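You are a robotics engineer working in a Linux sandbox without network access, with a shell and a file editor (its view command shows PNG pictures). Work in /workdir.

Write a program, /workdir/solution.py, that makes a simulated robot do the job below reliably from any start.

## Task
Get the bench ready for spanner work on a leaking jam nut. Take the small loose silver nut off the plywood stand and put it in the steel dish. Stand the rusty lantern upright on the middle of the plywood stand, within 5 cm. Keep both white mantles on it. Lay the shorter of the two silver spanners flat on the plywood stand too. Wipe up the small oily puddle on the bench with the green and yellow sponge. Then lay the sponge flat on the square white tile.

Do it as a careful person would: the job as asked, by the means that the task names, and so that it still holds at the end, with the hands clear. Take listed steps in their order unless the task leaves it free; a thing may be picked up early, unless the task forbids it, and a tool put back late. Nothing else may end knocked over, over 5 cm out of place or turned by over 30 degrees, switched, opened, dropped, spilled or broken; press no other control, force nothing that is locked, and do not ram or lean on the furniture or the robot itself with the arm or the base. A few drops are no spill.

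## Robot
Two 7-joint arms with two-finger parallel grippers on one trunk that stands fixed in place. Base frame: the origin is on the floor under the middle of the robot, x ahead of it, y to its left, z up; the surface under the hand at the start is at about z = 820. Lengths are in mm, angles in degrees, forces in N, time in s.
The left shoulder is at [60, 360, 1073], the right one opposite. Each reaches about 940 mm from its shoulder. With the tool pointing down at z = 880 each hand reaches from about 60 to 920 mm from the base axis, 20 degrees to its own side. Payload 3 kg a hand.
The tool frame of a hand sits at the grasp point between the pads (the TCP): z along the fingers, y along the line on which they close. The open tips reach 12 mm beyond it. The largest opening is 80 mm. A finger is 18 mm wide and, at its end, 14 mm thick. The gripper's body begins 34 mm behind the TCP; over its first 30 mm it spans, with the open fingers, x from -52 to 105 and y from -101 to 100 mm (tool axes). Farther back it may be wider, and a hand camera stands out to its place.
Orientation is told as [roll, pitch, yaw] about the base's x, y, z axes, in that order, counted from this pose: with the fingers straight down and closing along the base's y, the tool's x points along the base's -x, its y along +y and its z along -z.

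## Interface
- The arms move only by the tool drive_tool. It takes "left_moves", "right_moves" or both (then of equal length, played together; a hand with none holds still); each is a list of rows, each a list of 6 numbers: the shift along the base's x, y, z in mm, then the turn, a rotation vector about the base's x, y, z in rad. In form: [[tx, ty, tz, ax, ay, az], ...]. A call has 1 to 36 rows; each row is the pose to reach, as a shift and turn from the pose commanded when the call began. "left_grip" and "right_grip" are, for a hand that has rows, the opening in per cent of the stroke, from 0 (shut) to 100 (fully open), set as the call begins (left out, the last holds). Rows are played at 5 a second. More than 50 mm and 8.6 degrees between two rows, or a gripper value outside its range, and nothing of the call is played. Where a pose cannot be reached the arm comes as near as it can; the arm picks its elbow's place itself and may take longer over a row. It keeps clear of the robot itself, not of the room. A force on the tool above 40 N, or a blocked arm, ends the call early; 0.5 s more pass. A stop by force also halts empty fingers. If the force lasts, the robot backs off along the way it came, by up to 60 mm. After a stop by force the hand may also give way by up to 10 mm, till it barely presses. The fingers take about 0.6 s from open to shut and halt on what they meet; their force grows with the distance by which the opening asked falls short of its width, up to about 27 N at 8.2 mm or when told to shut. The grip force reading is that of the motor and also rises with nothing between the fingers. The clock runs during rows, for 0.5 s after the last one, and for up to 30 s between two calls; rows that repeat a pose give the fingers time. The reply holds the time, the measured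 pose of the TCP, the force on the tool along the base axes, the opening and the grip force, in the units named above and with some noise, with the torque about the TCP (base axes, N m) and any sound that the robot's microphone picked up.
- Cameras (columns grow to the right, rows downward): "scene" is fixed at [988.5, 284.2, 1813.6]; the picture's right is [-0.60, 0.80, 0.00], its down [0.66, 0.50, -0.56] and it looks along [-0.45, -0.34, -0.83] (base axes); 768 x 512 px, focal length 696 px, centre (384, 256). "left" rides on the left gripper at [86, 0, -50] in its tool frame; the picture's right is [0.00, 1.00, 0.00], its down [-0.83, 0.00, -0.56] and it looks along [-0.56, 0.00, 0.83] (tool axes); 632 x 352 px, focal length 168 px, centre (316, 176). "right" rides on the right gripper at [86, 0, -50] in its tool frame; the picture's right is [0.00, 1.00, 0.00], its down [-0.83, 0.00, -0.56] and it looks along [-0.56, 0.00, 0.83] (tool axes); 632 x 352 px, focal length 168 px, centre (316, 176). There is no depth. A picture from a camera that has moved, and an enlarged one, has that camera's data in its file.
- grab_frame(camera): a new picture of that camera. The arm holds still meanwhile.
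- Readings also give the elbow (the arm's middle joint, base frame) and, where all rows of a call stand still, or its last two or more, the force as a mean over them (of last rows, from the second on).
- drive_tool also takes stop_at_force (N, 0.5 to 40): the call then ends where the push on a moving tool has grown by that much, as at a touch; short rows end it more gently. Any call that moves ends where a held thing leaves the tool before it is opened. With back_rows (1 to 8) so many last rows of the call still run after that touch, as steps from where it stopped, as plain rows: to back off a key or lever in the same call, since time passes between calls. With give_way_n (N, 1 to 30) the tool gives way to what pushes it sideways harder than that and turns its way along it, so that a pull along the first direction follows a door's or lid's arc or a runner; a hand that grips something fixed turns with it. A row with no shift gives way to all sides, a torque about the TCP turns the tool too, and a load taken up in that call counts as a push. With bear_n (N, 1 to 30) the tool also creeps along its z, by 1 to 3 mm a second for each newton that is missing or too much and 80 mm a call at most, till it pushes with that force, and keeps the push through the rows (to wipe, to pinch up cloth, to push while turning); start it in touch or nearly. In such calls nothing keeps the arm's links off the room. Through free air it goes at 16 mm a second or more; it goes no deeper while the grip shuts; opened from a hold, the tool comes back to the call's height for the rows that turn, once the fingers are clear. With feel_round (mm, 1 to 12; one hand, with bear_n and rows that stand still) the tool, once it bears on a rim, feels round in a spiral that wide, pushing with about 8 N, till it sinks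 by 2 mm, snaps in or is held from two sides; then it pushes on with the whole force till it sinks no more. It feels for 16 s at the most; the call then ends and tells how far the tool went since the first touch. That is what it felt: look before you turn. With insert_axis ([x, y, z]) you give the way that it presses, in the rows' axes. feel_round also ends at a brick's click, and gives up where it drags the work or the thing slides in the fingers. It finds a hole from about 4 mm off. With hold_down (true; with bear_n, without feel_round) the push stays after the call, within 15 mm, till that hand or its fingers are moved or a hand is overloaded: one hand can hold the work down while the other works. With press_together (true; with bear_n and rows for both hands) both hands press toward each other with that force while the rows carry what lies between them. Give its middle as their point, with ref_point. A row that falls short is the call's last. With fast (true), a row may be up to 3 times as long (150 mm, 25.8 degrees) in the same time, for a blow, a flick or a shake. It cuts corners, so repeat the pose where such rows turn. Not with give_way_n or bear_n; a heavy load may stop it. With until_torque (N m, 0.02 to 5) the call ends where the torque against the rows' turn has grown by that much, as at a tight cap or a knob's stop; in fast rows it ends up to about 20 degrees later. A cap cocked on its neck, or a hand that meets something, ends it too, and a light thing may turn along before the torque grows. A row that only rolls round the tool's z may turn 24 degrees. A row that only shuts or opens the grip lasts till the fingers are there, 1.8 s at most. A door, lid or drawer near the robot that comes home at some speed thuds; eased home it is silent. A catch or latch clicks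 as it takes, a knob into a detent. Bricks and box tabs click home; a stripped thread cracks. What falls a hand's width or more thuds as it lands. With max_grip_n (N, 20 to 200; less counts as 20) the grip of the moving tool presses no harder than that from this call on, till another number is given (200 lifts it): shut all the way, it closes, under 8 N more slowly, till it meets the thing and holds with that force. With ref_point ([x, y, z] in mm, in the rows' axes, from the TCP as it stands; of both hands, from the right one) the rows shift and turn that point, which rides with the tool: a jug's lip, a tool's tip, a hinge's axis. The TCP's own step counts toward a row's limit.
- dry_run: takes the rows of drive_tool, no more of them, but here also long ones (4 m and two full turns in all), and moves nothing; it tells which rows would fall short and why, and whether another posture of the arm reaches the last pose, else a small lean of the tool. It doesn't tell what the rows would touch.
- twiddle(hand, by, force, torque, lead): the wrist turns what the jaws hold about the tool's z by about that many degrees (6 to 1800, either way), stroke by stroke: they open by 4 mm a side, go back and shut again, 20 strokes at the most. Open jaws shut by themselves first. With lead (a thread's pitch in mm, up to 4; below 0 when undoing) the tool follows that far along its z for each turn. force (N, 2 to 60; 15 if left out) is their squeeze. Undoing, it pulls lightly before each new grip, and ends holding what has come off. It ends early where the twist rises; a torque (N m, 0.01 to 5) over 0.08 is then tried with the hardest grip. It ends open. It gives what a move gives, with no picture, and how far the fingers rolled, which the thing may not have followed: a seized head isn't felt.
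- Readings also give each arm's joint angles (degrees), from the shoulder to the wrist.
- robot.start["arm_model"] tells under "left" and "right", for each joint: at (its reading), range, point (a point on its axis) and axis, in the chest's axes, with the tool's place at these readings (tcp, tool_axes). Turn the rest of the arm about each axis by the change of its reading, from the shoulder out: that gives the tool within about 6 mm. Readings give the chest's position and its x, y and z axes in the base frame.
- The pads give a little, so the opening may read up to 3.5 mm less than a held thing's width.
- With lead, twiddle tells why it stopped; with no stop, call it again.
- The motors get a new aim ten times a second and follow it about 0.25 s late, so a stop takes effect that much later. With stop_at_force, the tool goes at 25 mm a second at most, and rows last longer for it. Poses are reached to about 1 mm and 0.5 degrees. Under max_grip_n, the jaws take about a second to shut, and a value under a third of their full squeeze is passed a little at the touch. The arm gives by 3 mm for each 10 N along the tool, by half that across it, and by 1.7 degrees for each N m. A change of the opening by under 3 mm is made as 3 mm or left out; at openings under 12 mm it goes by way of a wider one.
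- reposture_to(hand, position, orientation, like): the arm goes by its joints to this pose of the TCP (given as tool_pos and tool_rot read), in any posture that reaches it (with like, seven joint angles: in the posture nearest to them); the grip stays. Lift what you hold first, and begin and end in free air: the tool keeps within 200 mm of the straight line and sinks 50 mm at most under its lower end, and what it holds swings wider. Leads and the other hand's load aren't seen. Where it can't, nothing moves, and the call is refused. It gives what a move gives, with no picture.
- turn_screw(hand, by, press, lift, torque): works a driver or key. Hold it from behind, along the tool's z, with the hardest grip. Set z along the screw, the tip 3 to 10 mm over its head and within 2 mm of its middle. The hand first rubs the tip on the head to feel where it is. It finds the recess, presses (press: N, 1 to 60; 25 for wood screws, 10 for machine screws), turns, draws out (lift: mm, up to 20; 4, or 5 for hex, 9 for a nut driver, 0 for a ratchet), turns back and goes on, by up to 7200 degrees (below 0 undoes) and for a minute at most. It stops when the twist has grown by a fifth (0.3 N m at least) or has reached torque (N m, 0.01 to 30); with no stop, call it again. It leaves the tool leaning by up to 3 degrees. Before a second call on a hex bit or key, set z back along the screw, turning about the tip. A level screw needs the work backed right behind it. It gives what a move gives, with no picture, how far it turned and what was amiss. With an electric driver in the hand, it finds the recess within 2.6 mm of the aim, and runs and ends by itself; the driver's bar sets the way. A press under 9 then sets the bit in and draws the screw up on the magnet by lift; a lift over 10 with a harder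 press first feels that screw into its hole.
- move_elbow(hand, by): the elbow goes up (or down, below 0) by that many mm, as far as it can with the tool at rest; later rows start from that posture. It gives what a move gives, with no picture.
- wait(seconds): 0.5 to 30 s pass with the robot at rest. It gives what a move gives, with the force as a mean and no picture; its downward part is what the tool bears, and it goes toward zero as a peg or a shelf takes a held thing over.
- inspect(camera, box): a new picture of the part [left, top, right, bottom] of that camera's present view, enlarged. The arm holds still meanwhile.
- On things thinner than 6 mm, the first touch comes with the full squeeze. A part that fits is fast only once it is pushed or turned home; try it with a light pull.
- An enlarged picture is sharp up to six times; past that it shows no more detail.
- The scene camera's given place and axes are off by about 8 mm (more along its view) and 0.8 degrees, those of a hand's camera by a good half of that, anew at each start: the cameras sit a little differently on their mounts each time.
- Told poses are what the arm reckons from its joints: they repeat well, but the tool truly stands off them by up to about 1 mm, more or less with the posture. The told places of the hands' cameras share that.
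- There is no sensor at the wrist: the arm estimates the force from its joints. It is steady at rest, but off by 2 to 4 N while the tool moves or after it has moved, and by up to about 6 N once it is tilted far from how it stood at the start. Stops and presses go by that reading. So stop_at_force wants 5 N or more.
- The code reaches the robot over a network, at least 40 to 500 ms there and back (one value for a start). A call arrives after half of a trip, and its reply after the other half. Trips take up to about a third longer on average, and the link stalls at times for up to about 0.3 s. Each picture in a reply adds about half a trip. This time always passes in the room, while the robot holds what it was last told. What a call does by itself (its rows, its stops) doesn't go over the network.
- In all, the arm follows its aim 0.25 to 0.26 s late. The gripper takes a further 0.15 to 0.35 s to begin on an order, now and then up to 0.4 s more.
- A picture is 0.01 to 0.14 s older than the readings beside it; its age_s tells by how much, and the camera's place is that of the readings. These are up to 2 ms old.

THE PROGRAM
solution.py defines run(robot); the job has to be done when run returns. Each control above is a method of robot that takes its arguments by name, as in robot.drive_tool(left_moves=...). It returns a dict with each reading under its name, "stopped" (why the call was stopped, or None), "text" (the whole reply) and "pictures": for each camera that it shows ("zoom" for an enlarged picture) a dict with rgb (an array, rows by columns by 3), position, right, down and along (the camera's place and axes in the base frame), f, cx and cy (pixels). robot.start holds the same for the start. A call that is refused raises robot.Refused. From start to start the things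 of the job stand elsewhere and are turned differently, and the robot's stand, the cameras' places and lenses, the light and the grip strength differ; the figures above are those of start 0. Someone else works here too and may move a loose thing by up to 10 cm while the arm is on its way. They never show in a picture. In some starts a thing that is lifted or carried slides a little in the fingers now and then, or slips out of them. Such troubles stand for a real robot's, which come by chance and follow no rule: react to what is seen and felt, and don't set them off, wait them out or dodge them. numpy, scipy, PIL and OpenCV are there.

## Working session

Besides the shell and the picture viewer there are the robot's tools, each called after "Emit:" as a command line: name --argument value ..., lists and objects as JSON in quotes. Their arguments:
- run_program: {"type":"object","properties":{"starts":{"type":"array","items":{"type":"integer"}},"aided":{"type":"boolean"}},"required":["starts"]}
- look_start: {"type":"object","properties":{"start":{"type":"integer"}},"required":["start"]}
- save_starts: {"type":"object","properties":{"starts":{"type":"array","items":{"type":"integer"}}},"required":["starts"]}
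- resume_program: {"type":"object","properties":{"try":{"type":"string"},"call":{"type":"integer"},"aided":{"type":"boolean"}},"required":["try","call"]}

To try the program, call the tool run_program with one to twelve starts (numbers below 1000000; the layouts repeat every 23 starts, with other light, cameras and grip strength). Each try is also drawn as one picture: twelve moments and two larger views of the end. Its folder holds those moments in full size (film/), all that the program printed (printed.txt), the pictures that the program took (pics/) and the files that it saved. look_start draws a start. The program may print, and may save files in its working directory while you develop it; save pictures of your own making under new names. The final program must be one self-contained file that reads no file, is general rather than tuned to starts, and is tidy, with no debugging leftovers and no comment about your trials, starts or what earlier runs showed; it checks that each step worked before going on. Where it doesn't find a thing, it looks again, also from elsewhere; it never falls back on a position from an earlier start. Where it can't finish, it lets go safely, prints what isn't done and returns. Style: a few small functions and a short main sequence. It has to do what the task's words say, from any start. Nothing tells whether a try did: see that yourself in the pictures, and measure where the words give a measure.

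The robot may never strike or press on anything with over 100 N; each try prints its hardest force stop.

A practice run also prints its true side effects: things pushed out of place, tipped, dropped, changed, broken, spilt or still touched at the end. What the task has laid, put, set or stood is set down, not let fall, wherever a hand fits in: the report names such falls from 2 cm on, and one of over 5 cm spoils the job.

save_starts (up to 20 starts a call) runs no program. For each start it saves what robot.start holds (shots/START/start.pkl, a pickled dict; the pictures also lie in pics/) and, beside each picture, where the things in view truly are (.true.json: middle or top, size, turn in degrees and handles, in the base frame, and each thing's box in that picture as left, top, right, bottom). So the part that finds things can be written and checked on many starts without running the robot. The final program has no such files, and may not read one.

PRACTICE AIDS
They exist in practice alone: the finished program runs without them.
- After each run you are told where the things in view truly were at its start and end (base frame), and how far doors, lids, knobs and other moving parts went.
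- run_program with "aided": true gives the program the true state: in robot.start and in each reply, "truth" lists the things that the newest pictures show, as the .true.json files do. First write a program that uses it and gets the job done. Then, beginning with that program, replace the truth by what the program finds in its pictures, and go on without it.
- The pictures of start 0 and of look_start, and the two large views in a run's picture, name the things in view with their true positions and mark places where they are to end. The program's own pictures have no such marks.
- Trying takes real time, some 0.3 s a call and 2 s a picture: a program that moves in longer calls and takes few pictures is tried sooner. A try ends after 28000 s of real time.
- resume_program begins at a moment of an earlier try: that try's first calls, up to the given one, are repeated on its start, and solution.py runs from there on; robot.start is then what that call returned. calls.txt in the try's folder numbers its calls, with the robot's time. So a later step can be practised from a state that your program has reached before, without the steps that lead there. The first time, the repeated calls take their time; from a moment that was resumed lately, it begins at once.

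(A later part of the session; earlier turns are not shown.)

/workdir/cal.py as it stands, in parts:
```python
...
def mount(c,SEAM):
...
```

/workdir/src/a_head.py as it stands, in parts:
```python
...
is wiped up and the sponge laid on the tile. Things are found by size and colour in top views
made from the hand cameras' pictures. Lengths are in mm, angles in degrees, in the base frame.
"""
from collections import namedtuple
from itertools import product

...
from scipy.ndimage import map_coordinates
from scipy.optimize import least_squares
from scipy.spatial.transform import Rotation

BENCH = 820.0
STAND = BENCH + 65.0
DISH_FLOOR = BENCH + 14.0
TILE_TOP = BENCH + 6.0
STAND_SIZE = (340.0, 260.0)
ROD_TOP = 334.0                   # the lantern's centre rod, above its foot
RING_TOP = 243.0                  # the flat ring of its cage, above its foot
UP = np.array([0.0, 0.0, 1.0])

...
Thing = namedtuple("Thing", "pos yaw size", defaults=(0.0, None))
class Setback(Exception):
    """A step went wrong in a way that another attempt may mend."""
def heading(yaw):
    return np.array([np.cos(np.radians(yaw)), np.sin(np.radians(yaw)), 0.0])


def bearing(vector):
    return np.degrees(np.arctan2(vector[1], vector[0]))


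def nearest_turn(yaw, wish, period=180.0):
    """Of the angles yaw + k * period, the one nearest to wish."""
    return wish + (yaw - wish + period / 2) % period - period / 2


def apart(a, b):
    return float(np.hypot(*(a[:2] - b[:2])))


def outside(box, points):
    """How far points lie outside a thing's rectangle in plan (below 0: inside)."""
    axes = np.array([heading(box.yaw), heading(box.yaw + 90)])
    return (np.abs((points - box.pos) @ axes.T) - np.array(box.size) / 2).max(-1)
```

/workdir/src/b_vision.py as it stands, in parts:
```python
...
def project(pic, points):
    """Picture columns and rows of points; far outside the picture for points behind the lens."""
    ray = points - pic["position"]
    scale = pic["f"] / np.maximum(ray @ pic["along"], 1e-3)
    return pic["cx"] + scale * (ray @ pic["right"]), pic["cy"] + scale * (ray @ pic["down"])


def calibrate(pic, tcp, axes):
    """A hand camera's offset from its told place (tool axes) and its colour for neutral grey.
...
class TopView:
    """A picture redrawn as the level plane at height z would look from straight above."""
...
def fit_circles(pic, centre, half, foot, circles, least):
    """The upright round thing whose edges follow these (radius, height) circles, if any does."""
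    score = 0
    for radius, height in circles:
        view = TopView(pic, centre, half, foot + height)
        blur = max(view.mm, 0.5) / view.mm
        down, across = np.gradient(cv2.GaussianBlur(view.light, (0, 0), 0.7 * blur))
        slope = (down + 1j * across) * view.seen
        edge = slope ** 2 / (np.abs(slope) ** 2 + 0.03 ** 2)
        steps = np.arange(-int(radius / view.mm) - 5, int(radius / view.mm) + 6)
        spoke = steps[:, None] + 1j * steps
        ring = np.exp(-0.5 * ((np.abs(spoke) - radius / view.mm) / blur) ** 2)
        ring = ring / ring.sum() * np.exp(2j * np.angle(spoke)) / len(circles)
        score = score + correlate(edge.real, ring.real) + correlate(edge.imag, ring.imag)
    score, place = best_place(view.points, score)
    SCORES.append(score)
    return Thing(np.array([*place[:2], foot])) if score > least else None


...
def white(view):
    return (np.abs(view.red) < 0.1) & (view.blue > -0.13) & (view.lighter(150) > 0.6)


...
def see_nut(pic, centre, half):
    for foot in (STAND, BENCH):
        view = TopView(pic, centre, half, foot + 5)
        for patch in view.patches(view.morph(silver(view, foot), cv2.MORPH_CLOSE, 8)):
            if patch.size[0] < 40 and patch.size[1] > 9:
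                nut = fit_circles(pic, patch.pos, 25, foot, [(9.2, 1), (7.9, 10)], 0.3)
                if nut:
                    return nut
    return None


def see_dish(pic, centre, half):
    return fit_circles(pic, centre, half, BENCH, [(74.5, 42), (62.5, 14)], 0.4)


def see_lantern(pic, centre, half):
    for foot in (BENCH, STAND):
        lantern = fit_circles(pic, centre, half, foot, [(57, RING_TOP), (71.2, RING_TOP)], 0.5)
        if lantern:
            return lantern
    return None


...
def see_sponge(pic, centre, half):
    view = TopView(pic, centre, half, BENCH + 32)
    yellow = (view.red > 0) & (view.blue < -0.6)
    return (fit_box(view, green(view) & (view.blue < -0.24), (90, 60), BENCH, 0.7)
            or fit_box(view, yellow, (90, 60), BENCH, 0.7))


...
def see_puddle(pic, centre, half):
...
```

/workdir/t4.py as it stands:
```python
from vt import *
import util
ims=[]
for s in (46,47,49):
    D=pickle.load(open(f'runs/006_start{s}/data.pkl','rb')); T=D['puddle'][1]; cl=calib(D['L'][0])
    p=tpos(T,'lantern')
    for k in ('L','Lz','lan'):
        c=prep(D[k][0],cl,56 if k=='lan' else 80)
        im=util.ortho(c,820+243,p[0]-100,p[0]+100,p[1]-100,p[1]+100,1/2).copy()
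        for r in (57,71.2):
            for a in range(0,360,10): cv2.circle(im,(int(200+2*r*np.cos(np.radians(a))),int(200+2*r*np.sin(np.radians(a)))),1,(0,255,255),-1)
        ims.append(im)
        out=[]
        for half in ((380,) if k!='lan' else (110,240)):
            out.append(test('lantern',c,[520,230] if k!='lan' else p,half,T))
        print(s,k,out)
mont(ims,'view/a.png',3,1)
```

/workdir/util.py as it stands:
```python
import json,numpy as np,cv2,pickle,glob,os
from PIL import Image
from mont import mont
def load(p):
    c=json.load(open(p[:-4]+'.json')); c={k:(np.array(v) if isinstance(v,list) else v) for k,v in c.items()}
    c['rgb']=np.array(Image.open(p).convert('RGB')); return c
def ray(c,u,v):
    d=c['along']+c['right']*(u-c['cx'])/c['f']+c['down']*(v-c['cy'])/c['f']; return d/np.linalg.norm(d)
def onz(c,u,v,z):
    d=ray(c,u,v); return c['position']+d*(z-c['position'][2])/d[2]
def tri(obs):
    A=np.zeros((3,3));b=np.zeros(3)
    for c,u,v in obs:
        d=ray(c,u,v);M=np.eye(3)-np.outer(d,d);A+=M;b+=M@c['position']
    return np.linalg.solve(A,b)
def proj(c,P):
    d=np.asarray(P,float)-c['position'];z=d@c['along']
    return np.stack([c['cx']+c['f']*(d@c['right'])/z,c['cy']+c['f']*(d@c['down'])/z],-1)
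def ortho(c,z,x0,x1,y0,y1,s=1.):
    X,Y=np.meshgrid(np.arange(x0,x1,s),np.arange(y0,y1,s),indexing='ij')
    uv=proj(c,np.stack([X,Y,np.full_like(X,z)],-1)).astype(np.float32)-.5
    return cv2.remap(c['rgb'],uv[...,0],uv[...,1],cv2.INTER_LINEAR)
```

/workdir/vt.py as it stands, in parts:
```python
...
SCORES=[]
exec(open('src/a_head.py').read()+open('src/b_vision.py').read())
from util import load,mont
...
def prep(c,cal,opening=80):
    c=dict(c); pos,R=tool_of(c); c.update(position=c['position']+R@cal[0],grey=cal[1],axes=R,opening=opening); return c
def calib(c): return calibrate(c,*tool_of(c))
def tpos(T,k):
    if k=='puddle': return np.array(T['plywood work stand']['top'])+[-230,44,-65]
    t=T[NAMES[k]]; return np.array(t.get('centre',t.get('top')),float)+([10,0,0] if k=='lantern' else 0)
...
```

View /workdir/view/a.png

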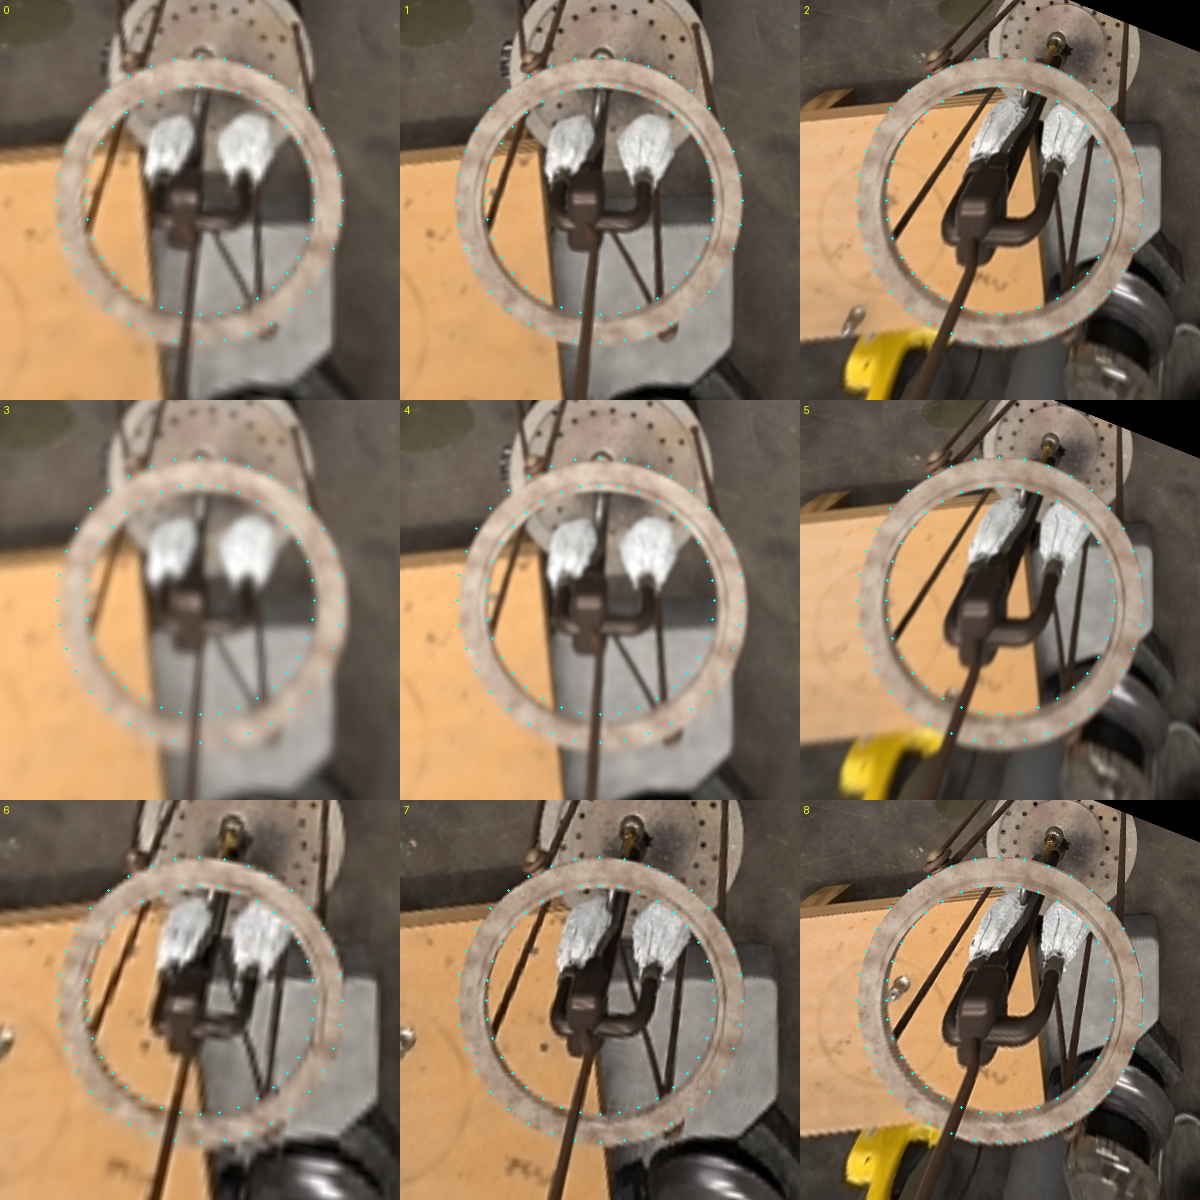

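```bash
cd /workdir && python - <<'E'
v=open('src/b_vision.py').read()
v=v.replace('''        down, across = np.gradient(cv2.GaussianBlur(view.light, (0, 0), 0.7 * blur))
        slope = (down + 1j * across) * view.seen
        edge = slope ** 2 / (np.abs(slope) ** 2 + 0.03 ** 2)
''','''        layers = cv2.GaussianBlur(np.dstack([view.light, 1.5 * (view.red - view.blue)]),
                                  (0, 0), 0.7 * blur)
        slope = np.gradient(layers, axis=0) + 1j * np.gradient(layers, axis=1)
        edge = view.seen * (slope ** 2).sum(-1) / ((np.abs(slope) ** 2).sum(-1) + 0.03 ** 2)
''')
open('src/b_vision.py','w').write(v)
E
python t4.py; python vt.py | sed 's/| spanner.*| nut/| nut/; s/| spanner.*| lantern/| lantern/'
cat > t5.py <<'E'
from vt import *
for s in (46,47,48,49):
    D=pickle.load(open(f'runs/006_start{s}/data.pkl','rb')); T=D['puddle'][1]; cl=calib(D['L'][0]); p=tpos(T,'lantern')
    for k in ('Lz','lan'):
        c=prep(D[k][0],cl,56 if k=='lan' else 80); SCORES.clear()
        for r in (55,56,57,58,70,71,72,73): fit_circles(c,p,110 if k=='lan' else 380,820,[(r,243)],0)
        print(s,k,np.round(SCORES,2))
E
python t5.py
```

```text
46 L ['lantern +1.3,-0.7 [0.63]']
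46 Lz ['lantern +2.0,-1.0 [0.63]']
46 lan ['lantern +0.3,+0.0 [0.71]', 'lantern +0.0,+0.0 [0.69]']
47 L ['lantern +2.0,+2.0 [0.62]']
47 Lz ['lantern +3.0,+2.0 [0.62]']
47 lan ['lantern +0.6,+0.6 [0.69]', 'lantern +1.3,+0.0 [0.68]']
49 L ['lantern +2.0,+0.0 [0.62]']
49 Lz ['lantern +2.0,+0.0 [0.64]']
49 lan ['lantern -0.3,+0.0 [0.74]', 'lantern +0.0,+0.0 [0.71]']
46 [ 1.5   1.25 -3.25] [ 2.5  0.5 -6. ]
  far   stand +0.0,+3.0 y+0 [0.97] | dish +1.0,+0.0 [0.71] | nut +2.2,+2.8 [0.53] | lantern +1.3,-0.7 [0.63]
  close nut +0.9,+0.5 [0.51] | dish +1.7,+1.2 [0.73] | lantern +0.3,+0.0 [0.71]
47 [ 0.25 -4.25  2.  ] [-0.5   2.    0.25]
  far   stand -7.0,-1.0 y+0 [0.98] | dish -5.0,+0.0 [0.68] | nut -5.0,-2.4 [0.57] | lantern +2.0,+2.0 [0.62]
  close nut -0.7,-1.4 [0.55] | dish -1.1,+0.0 [0.78] | lantern +0.6,+0.6 [0.69]
48 [-5.25  0.5  11.  ] [-0.75 -0.5   1.  ]
  far   stand -3.3,-0.3 y+0 [0.98] | dish +1.0,-3.0 [0.73] | nut -1.8,+0.5 [0.54] | lantern +0.0,+0.0 [0.64]
  close nut +0.0,+0.5 [0.53] | dish +0.7,+0.7 [0.73] | lantern -0.6,+0.0 [0.73]
49 [ 5.   -1.75 -5.  ] [ 3.75 -5.75  2.25]
  far   stand -8.7,+1.7 y+0 [0.97] | dish -3.0,+1.0 [0.65] | nut -5.1,+1.1 [0.60] | lantern +2.0,+0.0 [0.62]
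  close nut -1.3,-0.3 [0.52] | dish -1.8,+0.7 [0.75] | lantern -0.3,+0.0 [0.74]
46 Lz [0.44 0.53 0.59 0.64 0.61 0.67 0.68 0.63]
46 lan [0.41 0.6  0.74 0.7  0.42 0.68 0.73 0.57]
47 Lz [0.44 0.51 0.57 0.62 0.59 0.66 0.68 0.65]
47 lan [0.37 0.58 0.71 0.7  0.45 0.66 0.72 0.6 ]
48 Lz [0.47 0.56 0.62 0.64 0.66 0.69 0.67 0.59]
48 lan [0.44 0.64 0.71 0.69 0.6  0.75 0.68 0.46]
49 Lz [0.46 0.54 0.59 0.63 0.64 0.69 0.69 0.63]
49 lan [0.43 0.65 0.74 0.66 0.51 0.75 0.71 0.47]
```

```bash
cd /workdir && python - <<'E'
v=open('src/b_vision.py').read()
v=v.replace("[(57, RING_TOP), (71.2, RING_TOP)], 0.5)","[(57.5, RING_TOP), (71.5, RING_TOP)], 0.48)")
v=v.replace("[(74.5, 42), (62.5, 14)], 0.4","[(74.5, 42), (62.5, 14)], 0.52")
v=v.replace("[(9.2, 1), (7.9, 10)], 0.3)","NUT_CIRCLES, 0.35)")
open('src/b_vision.py','w').write(v)
h=open('src/a_head.py').read()
h=h.replace("UP = np.array","NUT_CIRCLES = [(9.2, 1), (7.9, 10)]     # radius and height of its flange and its top\nUP = np.array")
open('src/a_head.py','w').write(h)
E
cat > src/c_motion.py <<'E'
# How each thing is seen: its finder, the height of what the finder looks for, and the half width
# of a close look. How it is held: the opening to reach for it, the one to hold it, and the
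# openings that the fingers read when they really hold it.
Kind = namedtuple("Kind", "see height half reach hold widths", defaults=(None, 0, None))
KINDS = {
    "stand": Kind(see_stand, 0, 260),
    "dish": Kind(see_dish, 30, 110),
    "tile": Kind(see_tile, 5, 100),
    "puddle": Kind(see_puddle, 0, 100),
    "nut": Kind(see_nut, 5, 60, reach=40, widths=(7, 23)),
    "spanner": Kind(see_spanner, 3, 100, reach=32, widths=(4.5, 14)),
    "lantern": Kind(see_lantern, RING_TOP, 100, reach=60, widths=(2.5, 9)),
    "sponge": Kind(see_sponge, 32, 90, reach=80, hold=40, widths=(40.6, 64)),
}


# ---------------------------------------------------------------- moving

DOWN = np.diag([-1.0, 1.0, -1.0])

# Points on the outside of the right hand and wrist, and on what it may carry (tool axes).
HAND = np.array([*product((-31, 31), (-101, -50, 0, 50, 101), (-34, -70, -100)),
                 *product((-52,), (-35, 0, 35), (-34, -70)),
                 *product((70, 105), (-30, 0, 30), (-36,)), *product((120,), (-30, 30), (-70,)),
                 *product((-45, 45), (-45, 45), (-150, -210, -270)), (-65, -65, -190),
                 *product((0,), (-40, 0, 40), (-10,))], float)
LOAD = np.array([*product((-85, 85), (0,), (15,)), *product((-45, 0, 45), (-50, 0, 50), (25,))])


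def pose_at(point, yaw, lean=0.0):
    """A pose: the grasp point, the way the hand faces, and how far the fingers lean that way."""
    return np.array([*point, yaw, lean], float)


def tool_axes(poses):
    return Rotation.from_euler("ZY", poses[..., 3:] * [1, -1], degrees=True).as_matrix() @ DOWN


def backed(pose, distance):
    return pose - np.r_[distance * tool_axes(pose)[:, 2], 0, 0]


def raised(pose, height):
    return pose + np.r_[height * UP, 0, 0]


class Arm:
    """One arm with its gripper and its camera."""

    def __init__(self, robot, side):
        self.robot, self.side = robot, side
        self.mirror = np.array([1, 1 if side == "right" else -1, 1])
        self.shoulder = np.array([60.0, -360.0, 1073.0]) * self.mirror
        self.pose, self.held, self.taken_at, self.swung = np.zeros(5), None, None, False
        self.read(robot.start)
        pic = robot.start["pictures"][side]
        self.offset, self.grey = calibrate(pic, self.pose[:3], self.axes)
        self.lens = {key: pic[key] for key in ("f", "cx", "cy")}
        self.corner = pic["rgb"].shape[1::-1]
        self.mount = {key: pic[key] @ self.axes for key in ("right", "down", "along")}
        self.mount["position"] = (pic["position"] - self.pose[:3]) @ self.axes + self.offset

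    def read(self, reply):
        self.opening = reply[f"{self.side}_opening"]
        self.joints = np.array(reply[f"{self.side}_joint angles"])
        self.elbow = np.array(reply[f"{self.side}_elbow"])
        turn = Rotation.from_euler("xyz", reply[f"{self.side}_tool_rot"], degrees=True)
        self.axes = turn.as_matrix() @ DOWN
        yaw = nearest_turn(bearing(self.axes[:, 1]) - 90, self.pose[3], 360)
        lean = np.degrees(np.arcsin(self.axes[:, 2] @ heading(yaw)))
        self.pose = pose_at(reply[f"{self.side}_tool_pos"], yaw, lean)

    def facing(self, point):
        return bearing(point[:3] - self.shoulder)

    def reaches(self, pose):
        """Whether the wrist, 207 behind the grasp point and 88 aside, is within the arm's span."""
        along = tool_axes(pose)[:, 2]
        ray = pose[:3] - 207 * along - self.shoulder
        return np.hypot(ray @ along, np.linalg.norm(np.cross(ray, along)) - 88) < 706

    def look(self, centre, half):
        """An enlarged picture of the level square around a point."""
        camera = {key: self.axes @ vector for key, vector in self.mount.items()}
        camera["position"] += self.pose[:3]
        square = centre + half * np.array(list(product((-1, 1), (-1, 1), (0,))))
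        pixels = np.array(project({**camera, **self.lens}, square))
        low = np.clip(pixels.min(1), 0, np.subtract(self.corner, 60))
        high = np.clip(pixels.max(1), low + 30, self.corner)
        pic = self.robot.inspect(camera=self.side, box=[int(p) for p in (*low, *high)])
        pic = pic["pictures"]["zoom"]
        return dict(pic, position=pic["position"] + self.axes @ self.offset, grey=self.grey,
                    axes=self.axes, opening=self.opening)

    def drive(self, rows, **options):
        reply = self.robot.drive_tool(**{f"{self.side}_moves": rows}, **options)
        self.read(reply)
        return reply["stopped"]

    def play(self, poses, **options):
        """Drive through poses; returns why the arm stopped early, if it did."""
        for first in range(0, len(poses), 36):
            part = poses[first:first + 36]
            turns = Rotation.from_matrix(tool_axes(part) @ self.axes.T).as_rotvec()
            stopped = self.drive(np.hstack([part[:, :3] - self.pose[:3], turns]).tolist(), **options)
            if stopped:
                return stopped
        return None

    def move(self, goal, step=45.0, **options):
        """Go straight to a pose, gently at both ends, in rows of at most step mm."""
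        way = goal - self.pose
        count = max(np.linalg.norm(way[:3]) / step, np.linalg.norm(way[3:]) / 7) * np.pi / 2
        shares = (1 - np.cos(np.linspace(0, np.pi, int(count) + 2)[1:])) / 2
        stopped = self.play(self.pose + shares[:, None] * way, **options)
        if stopped or np.linalg.norm((goal - self.pose)[:3]) > 12:
            raise Setback(stopped or f"the {self.side} hand fell short of its aim")

    def feel(self, goal):
        """Creep to a pose; returns whether a touch ended the move."""
        count = int(np.linalg.norm((goal - self.pose)[:3]) / 3) + 1
        return bool(self.play(np.linspace(self.pose, goal, count + 1)[1:], stop_at_force=6))

    def lower(self, pose, slack):
        """Come straight down till something bears, which must be less than slack above pose."""
        for _ in range(4):
            before = self.pose[2]
            if not self.feel(raised(pose, -5)) or self.pose[2] < max(pose[2] + 3, 0):
                break
            if before - self.pose[2] < 3:
                break
        if self.pose[2] > pose[2] + slack:
            raise Setback("something is in the way under the hand")

    def set_opening(self, width):
        if abs(width - self.opening) > 1:
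            self.drive([[0.0] * 6], **{f"{self.side}_grip": width * 100 / 80})

    def holds(self):
        """Whether the fingers are still kept apart by the thing they took."""
        if self.held and not KINDS[self.held].widths[0] < self.opening < KINDS[self.held].widths[1]:
            return False
        return bool(self.held)

    def grasp(self, name):
        self.held, self.taken_at = name, self.pose
        self.set_opening(KINDS[name].hold)
        if not self.holds():
            raise Setback(f"the fingers missed the {name}")

    def release(self, retreat):
        self.set_opening(KINDS[self.held].reach)
        self.held = None
        self.move(backed(self.pose, retreat), step=25)

    def swing_elbow(self, inward):
        """Swing the left elbow some 50 degrees inward, or back, with the hand at rest."""
        if inward != self.swung:
            change = np.array([45, 20, -70, 0, 57, 13, -25]) * (1 if inward else -1)
            angles = Rotation.from_matrix(self.axes @ DOWN).as_euler("xyz", degrees=True)
            self.read(self.robot.reposture_to(
                hand=self.side, position=self.pose[:3].tolist(), orientation=angles.tolist(),
                like=(self.joints + change).tolist()))
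            self.swung = inward


REST = {"left": pose_at([330, 420, 1300], -10, 12), "right": pose_at([400, -330, 1300], 0)}

# Where to look from, and the middle and half width of what is searched from there.
VIEWS = {
    "left": [(REST["left"], (540, 200), 360),
             (pose_at([430, 160, 1360], -10, 10), (620, 150), 400)],
    "right": [(pose_at([400, -150, 1330], 0), (470, -120), 480),
              (pose_at([520, -110, 1290], 0, 15), (760, -100), 440),
              (pose_at([420, -330, 1230], 25, 5), (560, -200), 460),
              (pose_at([380, 20, 1300], -15, 5), (560, -50), 460)],
}


class Workcell:
    """Both arms, and where the things were last seen."""

    def __init__(self, robot):
        self.left, self.right = Arm(robot, "left"), Arm(robot, "right")
        self.known = {}
        self.wiped = False

    def clearance(self, arm, poses, points=HAND, ignore=None):
        """The least gap between the hand in these poses and the bench or what stands on it."""
        points = poses[:, None, :3] + (points * arm.mirror) @ tool_axes(poses).transpose(0, 2, 1)
        height = points[..., 2]
        gaps = [height - BENCH]
        for name, radius, top in (("lantern", 88, 260), ("lantern", 25, ROD_TOP), ("dish", 75, 42)):
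            if name in self.known and name != ignore:
                foot = self.known[name].pos
                aside = np.linalg.norm((points - foot)[..., :2], axis=-1) - radius
                gaps.append(np.maximum(aside, height - foot[2] - top))
        if "stand" in self.known:
            stand = self.known["stand"]
            behind = stand._replace(pos=stand.pos + (stand.size[1] + 55) * heading(depthwise(stand)))
            gaps.append(np.maximum(outside(stand, points), height - STAND))
            gaps.append(np.maximum(outside(behind, points), height - BACK_CLUTTER))
        return np.min(gaps)

    def choose(self, arm, poses, ignore=None, ample=20):
        """The first pose in reach that leaves the hand ample room, else the one with the most."""
        room = [min(ample, self.clearance(arm, np.linspace(pose, raised(pose, 60), 3), HAND, ignore))
                if arm.reaches(pose) else -np.inf for pose in poses]
        if max(room, default=0) < 2:
            raise Setback("no pose in reach leaves the hand room")
        return poses[int(np.argmax(np.round(room)))]

    def route(self, arm, goal):
        """The shortest clear way to a pose: straight, or by one point in between."""
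        def room(*stops):
            poses = np.vstack([np.linspace(a, b, 16) for a, b in zip(stops, stops[1:])])
            return self.clearance(arm, poses, np.vstack([HAND, LOAD]))

        needed = min(30, room(arm.pose, arm.pose) - 2, room(goal, goal) - 2)
        vias = [pose_at(point, *(arm.pose + share * (goal - arm.pose))[3:]) for point, share in
                product(product(range(360, 780, 80), range(-340, 420, 80), range(980, 1360, 70)),
                        (0.5, 0, 1))]
        vias.sort(key=lambda via: sum(np.linalg.norm((via - end)[:3]) for end in (arm.pose, goal)))
        for way in [[goal]] + [[via, goal] for via in vias]:
            if arm.reaches(way[0]) and room(arm.pose, *way) >= needed:
                return way
        raise Setback(f"the {arm.side} hand has no clear way")

    def travel(self, arm, goal):
        """Take a hand to a pose in free air, with the other one out of its way."""
        other = self.left if arm is self.right else self.right
        for mover, aim in ((other, REST[other.side]), (arm, goal)):
            if np.abs(aim - mover.pose).max() > 3:
                for pose in self.route(mover, aim):
                    mover.move(pose, step=35 if mover.held else 48)

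    def see(self, arm, name, centre, half):
        thing = KINDS[name].see(arm.look(centre + KINDS[name].height * UP, half), centre, half)
        if thing:
            self.known[name] = thing
        return thing

    def find(self, arm, name):
        """Search for a thing from one viewpoint after the other, the nearest first."""
        for pose, centre, half in sorted(VIEWS[arm.side], key=lambda v: apart(v[0], arm.pose)):
            self.travel(arm, pose)
            regions = [(np.array([*centre, BENCH]), half)]
            if name == "nut":
                # Too small to make out in a wide picture: the stand first, then piece by piece.
                pieces = product((-0.25 * half, 0.25 * half), (-0.6 * half, 0, 0.6 * half), (0,))
                regions = [(self.known["stand"].pos, 210)] + [
                    (regions[0][0] + piece, 0.4 * half) for piece in pieces]
            for region in regions:
                if self.see(arm, name, *region):
                    return self.known[name]
        raise Setback(f"the {name} is nowhere to be seen")

    def approach(self, arm, name, plan, distance=140):
        """Hover by a thing until a close look finds it where expected; returns the pose to go to.

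        plan(arm, thing) lists the poses that would do, the better ones first.
        """
        settled = False
        for _ in range(5):
            thing = self.known.get(name) or self.find(arm, name)
            pose = self.choose(arm, plan(arm, thing), ignore=name)
            self.travel(arm, backed(pose, distance))
            if settled:
                return pose
            seen = (self.see(arm, name, thing.pos, KINDS[name].half)
                    or self.see(arm, name, thing.pos, KINDS[name].half + 120))
            settled = bool(seen) and apart(seen.pos, thing.pos) < 15
            if not seen:
                self.find(arm, name)
        raise Setback(f"the {name} can't be made out from close by")

    def take(self, arm, name, pose):
        """Pick up a thing from the hover above it."""
        arm.set_opening(KINDS[name].reach)
        arm.move(raised(pose, 40), step=25)
        if name == "sponge":
            if arm.feel(pose) and arm.feel(pose):
                raise Setback("the fingers do not get down beside the sponge")
        else:
            arm.lower(pose, slack=4)
            arm.move(raised(arm.pose, 1.5))
        arm.grasp(name)
        arm.move(raised(arm.pose, 60), step=15)
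        if not arm.holds():
            raise Setback(f"the {name} slipped out")

    def put(self, arm, pose):
        """Set the held thing down at a pose and draw the hand back."""
        self.travel(arm, raised(pose, 45))
        arm.lower(pose, slack=15)
        arm.release(retreat=140)

    def let_go(self):
        """After a setback: set down what is held where it came from, and get the hands clear."""
        for arm in (self.left, self.right):
            if arm.holds():
                with suppress(Setback):
                    arm.move(pose_at([*arm.pose[:2], max(arm.pose[2], arm.taken_at[2] + 45)],
                                     *arm.pose[3:]), step=15)
                    self.put(arm, arm.taken_at)
            if arm.held:
                arm.release(retreat=110)
            elif arm.pose[2] < 980:
                arm.move(backed(arm.pose, 100), step=25)
            arm.swing_elbow(inward=False)


E
cat > src/d_steps.py <<'E'
# ---------------------------------------------------------------- the job

def depthwise(stand):
    """The way across the stand's short side, away from the robot."""
    return nearest_turn(stand.yaw + 90, 0)


def on_stand(stand, further, leftward):
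    return stand.pos + further * heading(depthwise(stand)) + leftward * heading(depthwise(stand) + 90)


def yaws(arm, thing, period):
    """The ways a hand can face along a thing, the most comfortable first."""
    facing = arm.facing(thing.pos)
    turns = (nearest_turn(thing.yaw, facing, period) - facing + period * k for k in (-1, 0, 1))
    return [facing + turn for turn in sorted(turns, key=abs) if -125 < turn < 190]


def nut_grasps(arm, nut):
    return [backed(pose_at(nut.pos + 6 * UP, arm.facing(nut.pos) + turn, lean), 7)
            for lean in (0, 10, 20) for turn in (0, -20, 20, -40, 40, -70, 70)]


def over_dish(arm, dish):
    return [pose_at([*dish.pos[:2], DISH_FLOOR + 14], arm.facing(dish.pos) + turn)
            for turn in (0, 40, -40)]


def bring_nut_nearer(cell):
    """The left hand moves the nut into the right one's reach, its forearm beside the lantern."""
    arm = cell.left
    pose = cell.approach(arm, "nut", nut_grasps)
    arm.swing_elbow(inward=True)
    cell.take(arm, "nut", pose)
    spot = on_stand(cell.known["stand"], -50, -40)
    cell.put(arm, pose_at([*spot[:2], arm.taken_at[2]], arm.facing(spot), pose[4]))
    cell.known["nut"] = Thing(spot)
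    arm.swing_elbow(inward=False)


def put_nut_in_dish(cell):
    arm = cell.right
    cell.find(arm, "dish")
    if not any(map(arm.reaches, nut_grasps(arm, cell.find(arm, "nut")))):
        bring_nut_nearer(cell)
    cell.take(arm, "nut", cell.approach(arm, "nut", nut_grasps))
    cell.put(arm, cell.approach(arm, "dish", over_dish))


def nut_is_in_dish(cell):
    cell.approach(cell.right, "dish", over_dish)
    floor = np.array([*cell.known["dish"].pos[:2], DISH_FLOOR])
    nut = fit_circles(cell.right.look(floor, 70), floor, 70, DISH_FLOOR, NUT_CIRCLES, 0.35)
    return bool(nut) and apart(nut.pos, floor) < 62


def rod_grasps(cell):
    """Slanting at the top of the lantern's centre rod, well above the mantles."""
    return lambda arm, lantern: [
        pose_at(lantern.pos + (ROD_TOP - 34) * UP, arm.facing(cell.known["stand"].pos), 40)]


def stand_lantern(cell):
    arm = cell.left
    pose = cell.approach(arm, "lantern", rod_grasps(cell), 110)
    arm.set_opening(KINDS["lantern"].reach)
    arm.move(pose, step=15)
    arm.grasp("lantern")
    # A little off the very middle, which leaves the other hand room for the spanner.
    lantern = Thing(on_stand(cell.known["stand"], 10, 20))
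    goal = rod_grasps(cell)(arm, lantern)[0]
    arm.move(raised(pose, goal[2] + 30 - pose[2]), step=10)
    arm.move(raised(goal, 30), step=16)
    cell.known["lantern"] = lantern
    arm.lower(goal, slack=25)
    arm.release(retreat=110)


def lantern_is_on_stand(cell):
    cell.approach(cell.left, "lantern", rod_grasps(cell), 110)
    foot = cell.known["lantern"].pos
    return foot[2] == STAND and apart(foot, cell.known["stand"].pos) < 35


def spanner_grasps(arm, spanner):
    return [pose_at(spanner.pos + 13 * UP - GRIP_BACK * heading(yaw), yaw)
            for yaw in yaws(arm, spanner, 180)]


def spanner_rests(cell, middle, yaw, margin):
    """Whether a spanner lying so is that far inside the stand's edge and off the lantern."""
    length = middle + np.linspace(-66, 66, 7)[:, None] * heading(yaw)
    return (outside(cell.known["stand"], length).max() < -margin
            and min(apart(point, cell.known["lantern"].pos) for point in length) > 75 + margin)


def lay_spanner(cell):
    arm, stand = cell.right, cell.known["stand"]
    cell.find(arm, "spanner")
    cell.take(arm, "spanner", cell.approach(arm, "spanner", spanner_grasps))
    spots = [on_stand(stand, *offset) for offset in product(range(-100, 1, 6), range(-150, -60, 6))]
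    poses = [pose_at(spot + 14 * UP - GRIP_BACK * heading(yaw), yaw)
             for spot in spots for yaw in depthwise(stand) + np.arange(0, 90, 6)
             if spanner_rests(cell, spot, yaw, 24)]
    cell.put(arm, cell.choose(arm, poses, ample=30))
    cell.known["spanner"] = Thing(arm.pose[:3] * [1, 1, 0] + STAND * UP
                                  + GRIP_BACK * heading(arm.pose[3]), arm.pose[3])


def spanner_is_on_stand(cell):
    arm, spanner = cell.right, cell.known.get("spanner")
    spanner = spanner and cell.see(arm, "spanner", spanner.pos, 110) or cell.find(arm, "spanner")
    return spanner.pos[2] == STAND and spanner_rests(cell, spanner.pos, spanner.yaw, 4)


def sponge_poses(lean, period):
    """Holding the sponge across its width where it lies on, or is to lie on, a thing's foot."""
    return lambda arm, thing: [pose_at(thing.pos + 22 * UP, yaw, lean)
                               for yaw in yaws(arm, thing, period)]


def take_sponge(cell):
    """Pick up the sponge, with the fingers leaning as much as reaching the tile will need."""
    arm = cell.right
    if arm.holds():
        return
    tile = cell.known.get("tile") or cell.find(arm, "tile")
    lean = next((lean for lean in (0, 8) if any(map(arm.reaches, sponge_poses(lean, 90)(arm, tile)))),
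                16)
    cell.find(arm, "sponge")
    cell.take(arm, "sponge", cell.approach(arm, "sponge", sponge_poses(lean, 180)))


def over_puddle(cell, lean):
    return pose_at(cell.known["puddle"].pos + 21 * UP, depthwise(cell.known["stand"]), lean)


def wipe_puddle(cell):
    arm = cell.right
    if "puddle" not in cell.known:
        cell.approach(arm, "puddle", lambda arm, _: [over_puddle(cell, 0)])
    take_sponge(cell)
    middle = over_puddle(cell, arm.taken_at[4])
    sweep = (cell.known["puddle"].size[0] / 2 + 32) * heading(middle[3] + 90)
    ends = [middle + np.r_[lane * heading(middle[3]) + side * sweep, 0, 0]
            for lane in (-10, 0, 10) for side in (-1, 1)]
    if cell.clearance(arm, np.array(ends)) < 5:
        raise Setback("there is no room to wipe")
    cell.travel(arm, raised(ends[0], 45))
    arm.lower(ends[0], slack=15)
    for end in ends[1:] + ends[:1]:
        arm.move(raised(end, arm.pose[2] - end[2]), step=16, bear_n=6)
    arm.move(raised(arm.pose, 70), step=20)
    cell.wiped = True


def puddle_is_gone(cell):
    if not cell.wiped:
        return False
    arm, puddle = cell.right, cell.known["puddle"]
    cell.travel(arm, backed(over_puddle(cell, 0), 230))
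    rest = see_puddle(arm.look(puddle.pos, 80), puddle.pos, 80)
    return rest is None or outside(puddle, rest.pos) > 15


def lay_sponge(cell):
    arm = cell.right
    take_sponge(cell)
    pose = cell.approach(arm, "tile", sponge_poses(arm.taken_at[4], 90), 220)
    cell.put(arm, raised(pose, TILE_TOP - BENCH))


def sponge_is_on_tile(cell):
    """The sponge lies flat in the middle of the tile, whose white shows on both sides of it."""
    arm, tile = cell.right, cell.known["tile"]
    pic = arm.look(tile.pos, 110)
    sponge = see_sponge(pic, tile.pos, 110)
    view = TopView(pic, tile.pos, 110, TILE_TOP)
    shows = white(view)[outside(tile, view.points) < 0].mean()
    return bool(sponge) and apart(sponge.pos, tile.pos) < 15 and shows > 0.08


STEPS = [("put the nut in the dish", put_nut_in_dish, nut_is_in_dish),
         ("stand the lantern on the plywood stand", stand_lantern, lantern_is_on_stand),
         ("lay the short spanner on the plywood stand", lay_spanner, spanner_is_on_stand),
         ("wipe up the puddle", wipe_puddle, puddle_is_gone),
         ("lay the sponge on the tile", lay_sponge, sponge_is_on_tile)]


def survey(cell):
    """Get both hands up and find what they have to keep clear of."""
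    for arm in (cell.left, cell.right):
        arm.move(raised(arm.pose, 40))
    cell.find(cell.left, "lantern")
    cell.find(cell.right, "stand")


def accomplish(cell, step, check):
    """Try a step until its check passes; returns whether it did."""
    for _ in range(5):
        for action in (step, check):
            try:
                if action(cell):
                    return True
            except (Setback, cell.left.robot.Refused) as trouble:
                print("Setback:", trouble)
                with suppress(Setback, cell.left.robot.Refused):
                    cell.let_go()
    return False


def run(robot):
    cell = Workcell(robot)
    to_do = list(STEPS)
    if accomplish(cell, survey, lambda cell: {"lantern", "stand"} <= set(cell.known)):
        while to_do and accomplish(cell, *to_do[0][1:]):
            to_do.pop(0)
    with suppress(Setback, robot.Refused):
        cell.let_go()
        cell.travel(cell.right, REST["right"])
    print("Not done: " + "; ".join(step[0] for step in to_do) if to_do else "The job is done.")
E
python - <<'E'
h=open('/workdir/src/a_head.py').read()
h=h.replace("from itertools","from contextlib import suppress\nfrom itertools").replace("from scipy.optimize import least_squares\n","")
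h=h.replace("ROD_TOP =","BACK_CLUTTER = BENCH + 220.0      # how high the things behind the stand reach\nGRIP_BACK = 18.0                  # the spanner is held this far behind its middle\nROD_TOP =",1)
open('/workdir/src/a_head.py','w').write(h)
E
cat > src/z_dev.py <<'E'


# ---------------------------------------------------------------- dev logging
import time as _t, traceback as _tb, pickle as _pk
SCORES = []
_LOG = open("log.txt", "w"); _CLK = [0.0]; _PICS = []
def _log(*a): print("%6.1f" % _CLK[0], *a, file=_LOG, flush=True)
def _f(p): return "[" + " ".join("%.1f" % x for x in p) + "]"
_read = Arm.read
def _read2(self, reply):
    _read(self, reply); _CLK[0] = reply.get("clock", _CLK[0]); self.reply = reply
Arm.read = _read2
_drive = Arm.drive
def _drive2(self, rows, **o):
    s = _drive(self, rows, **o); r = self.reply
    _log(self.side[0], "n%d" % len(rows), o or "", _f(self.pose), "op %.1f gf %.1f" % (self.opening, r[self.side + "_grip_force"]), "F", _f(r[self.side + "_force"]), "el", _f(self.elbow), (s or "")[:150], {k: v for k, v in r.items() if "sound" in k or "hear" in k or "micro" in k} or "")
    return s
Arm.drive = _drive2
_look = Arm.look
def _look2(self, c, h):
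    p = _look(self, c, h); _PICS.append((p, c, h)); _log("  look", len(_PICS) - 1, self.side, _f(c), h); return p
Arm.look = _look2
def _wrap(name):
    fn = globals()[name]
    def w(*a):
        n = len(SCORES); t = _t.time(); r = fn(*a)
        _log("  ", name, (_f(r.pos) + " yaw %.1f %s" % (r.yaw, _f(r.size or []))) if isinstance(r, Thing) else r, np.round(SCORES[n:n + 8], 2), "%.1fs" % (_t.time() - t)); return r
    globals()[name] = w; return w
for _k in KINDS: KINDS[_k] = KINDS[_k]._replace(see=_wrap("see_" + _k))
STEPS[:] = [(a, _wrap(b.__name__), _wrap(c.__name__)) for a, b, c in STEPS]
_choose = Workcell.choose
def _choose2(self, arm, poses, ignore=None, **k):
    p = _choose(self, arm, poses, ignore, **k); _log("  choose", len(poses), _f(p), "room %.0f" % self.clearance(arm, np.linspace(p, raised(p, 60), 3), HAND, ignore)); return p
Workcell.choose = _choose2
_init = Setback.__init__
def _init2(self, *a): _init(self, *a); _log("SETBACK", *a)
Setback.__init__ = _init2
_run = run
def run(robot):
    try: _run(robot)
    finally: _pk.dump(_PICS, open("looks.pkl", "wb"))
E
cat > build.py <<'E'
import sys,re
src=''.join(open(f'src/{n}.py').read() for n in ('a_head','b_vision','c_motion','d_steps'))
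if 'final' in sys.argv: src=re.sub(r' *SCORES\.append\(.*\)\n','',src)
else: src+=open('src/z_dev.py').read()
open('solution.py','w').write(src); compile(src,'solution.py','exec'); print(src.count('\n'),'lines')
E
python build.py; tail -5 src/b_vision.py | cat -A | tail -4
```

```text
855 lines
    oil &= np.abs(view.lighter(80) + 0.15) < 0.3$
    return next(view.patches(view.morph(oil, cv2.MORPH_OPEN, 14)), None)$
$
$
```

Emit:
run_program --starts '[100]'

```text
start 100: the program ran to its end; ended at 287 s after 126 calls; force stops 0; side effects: sponge was laid on the spill, not wiped over it; picture: runs/007_start100/film.png
truly, at the start (base frame, mm): hood nut middle [709.0, 77.0, 890.0], turned 142.0 degrees; steel parts dish middle [428.0, -299.0, 841.0], turned -158.0 degrees; pressure lantern middle [490.0, 250.0, 987.0], turned -90.0 degrees; plywood work stand top [750.0, 31.0, 885.0], turned -84.0 degrees; five-sixteenths spanner middle [360.0, -107.0, 822.0], turned 90.0 degrees; sponge middle [501.0, -72.0, 836.0]; glue drip tile middle [806.0, -273.0, 823.0], turned 49.0 degrees; right mantle holder middle [501.0, 229.0, 1047.0], turned to 0.0 degrees (shut 0.0, open 8.0); left mantle holder middle [501.0, 272.0, 1047.0], turned to 0.0 degrees (shut 0.0, open 8.0); lantern mantle middle [501.0, 231.0, 1023.0], turned -90.0 degrees; lantern mantle middle [501.0, 274.0, 1024.0], turned -90.0 degrees; looped generator tube middle [480.0, 246.0, 1004.0], turned -90.0 degrees; generator jam nut middle [492.0, 243.0, 958.0], turned to 0.0 degrees (shut 0.0, open 1440.0); lantern bail middle [520.0, 208.0, 938.0], turned to -0.0 degrees (shut 0.0, open 160.0); fuel valve wheel middle [504.0, 174.0, 924.0], turned to 0.0 degrees (shut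 0.0, open 180.0); filler cap middle [413.0, 247.0, 903.0], turned -90.0 degrees
truly, at the end (base frame, mm): hood nut middle [430.0, -298.0, 839.0], turned 119.0 degrees; steel parts dish middle [428.0, -299.0, 841.0], turned -158.0 degrees; pressure lantern middle [746.0, 51.0, 1052.0], turned -90.0 degrees; plywood work stand top [750.0, 31.0, 885.0], turned -84.0 degrees; five-sixteenths spanner middle [359.0, -107.0, 822.0], turned 85.0 degrees; sponge middle [501.0, -72.0, 836.0]; glue drip tile middle [806.0, -273.0, 823.0], turned 49.0 degrees
truly, parts that move: right mantle holder turns from 0 (shut) to 8 (open) degrees: 0 at the start, 0 to 0 on the way, 0 at the end; left mantle holder turns from 0 (shut) to 8 (open) degrees: 0 at the start, 0 to 0 on the way, 0 at the end; generator jam nut turns from 0 (shut) to 1440 (open) degrees: 0 at the start, 0 to 0 on the way, -0 at the end; lantern bail turns from 0 (shut) to 160 (open) degrees: -0 at the start, -0 to -0 on the way, -0 at the end; fuel valve wheel turns from 0 (shut) to 180 (open) degrees: 0 at the start, 0 to 0 on the way, 0 at the end; cable tie tail turns from 0 (shut) to -80 (open) degrees: -0 at the start, -0 to -0 on the way, -0 at the end; glue gun trigger turns from 0 (shut) to 16 (open) degrees: -0 at the start, -0 to -0 on the way, -0 at the end; pump plunger slides from 0 (shut) to 90 (open) mm: 0 at the start, 0 to 0 on the way, 0 at the end
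Setback: no pose in reach leaves the hand room
Setback: no pose in reach leaves the hand room
Setback: no pose in reach leaves the hand room
Setback: no pose in reach leaves the hand room
Setback: no pose in reach leaves the hand room
Not done: lay the short spanner on the plywood stand; wipe up the puddle; lay the sponge on the tile
```

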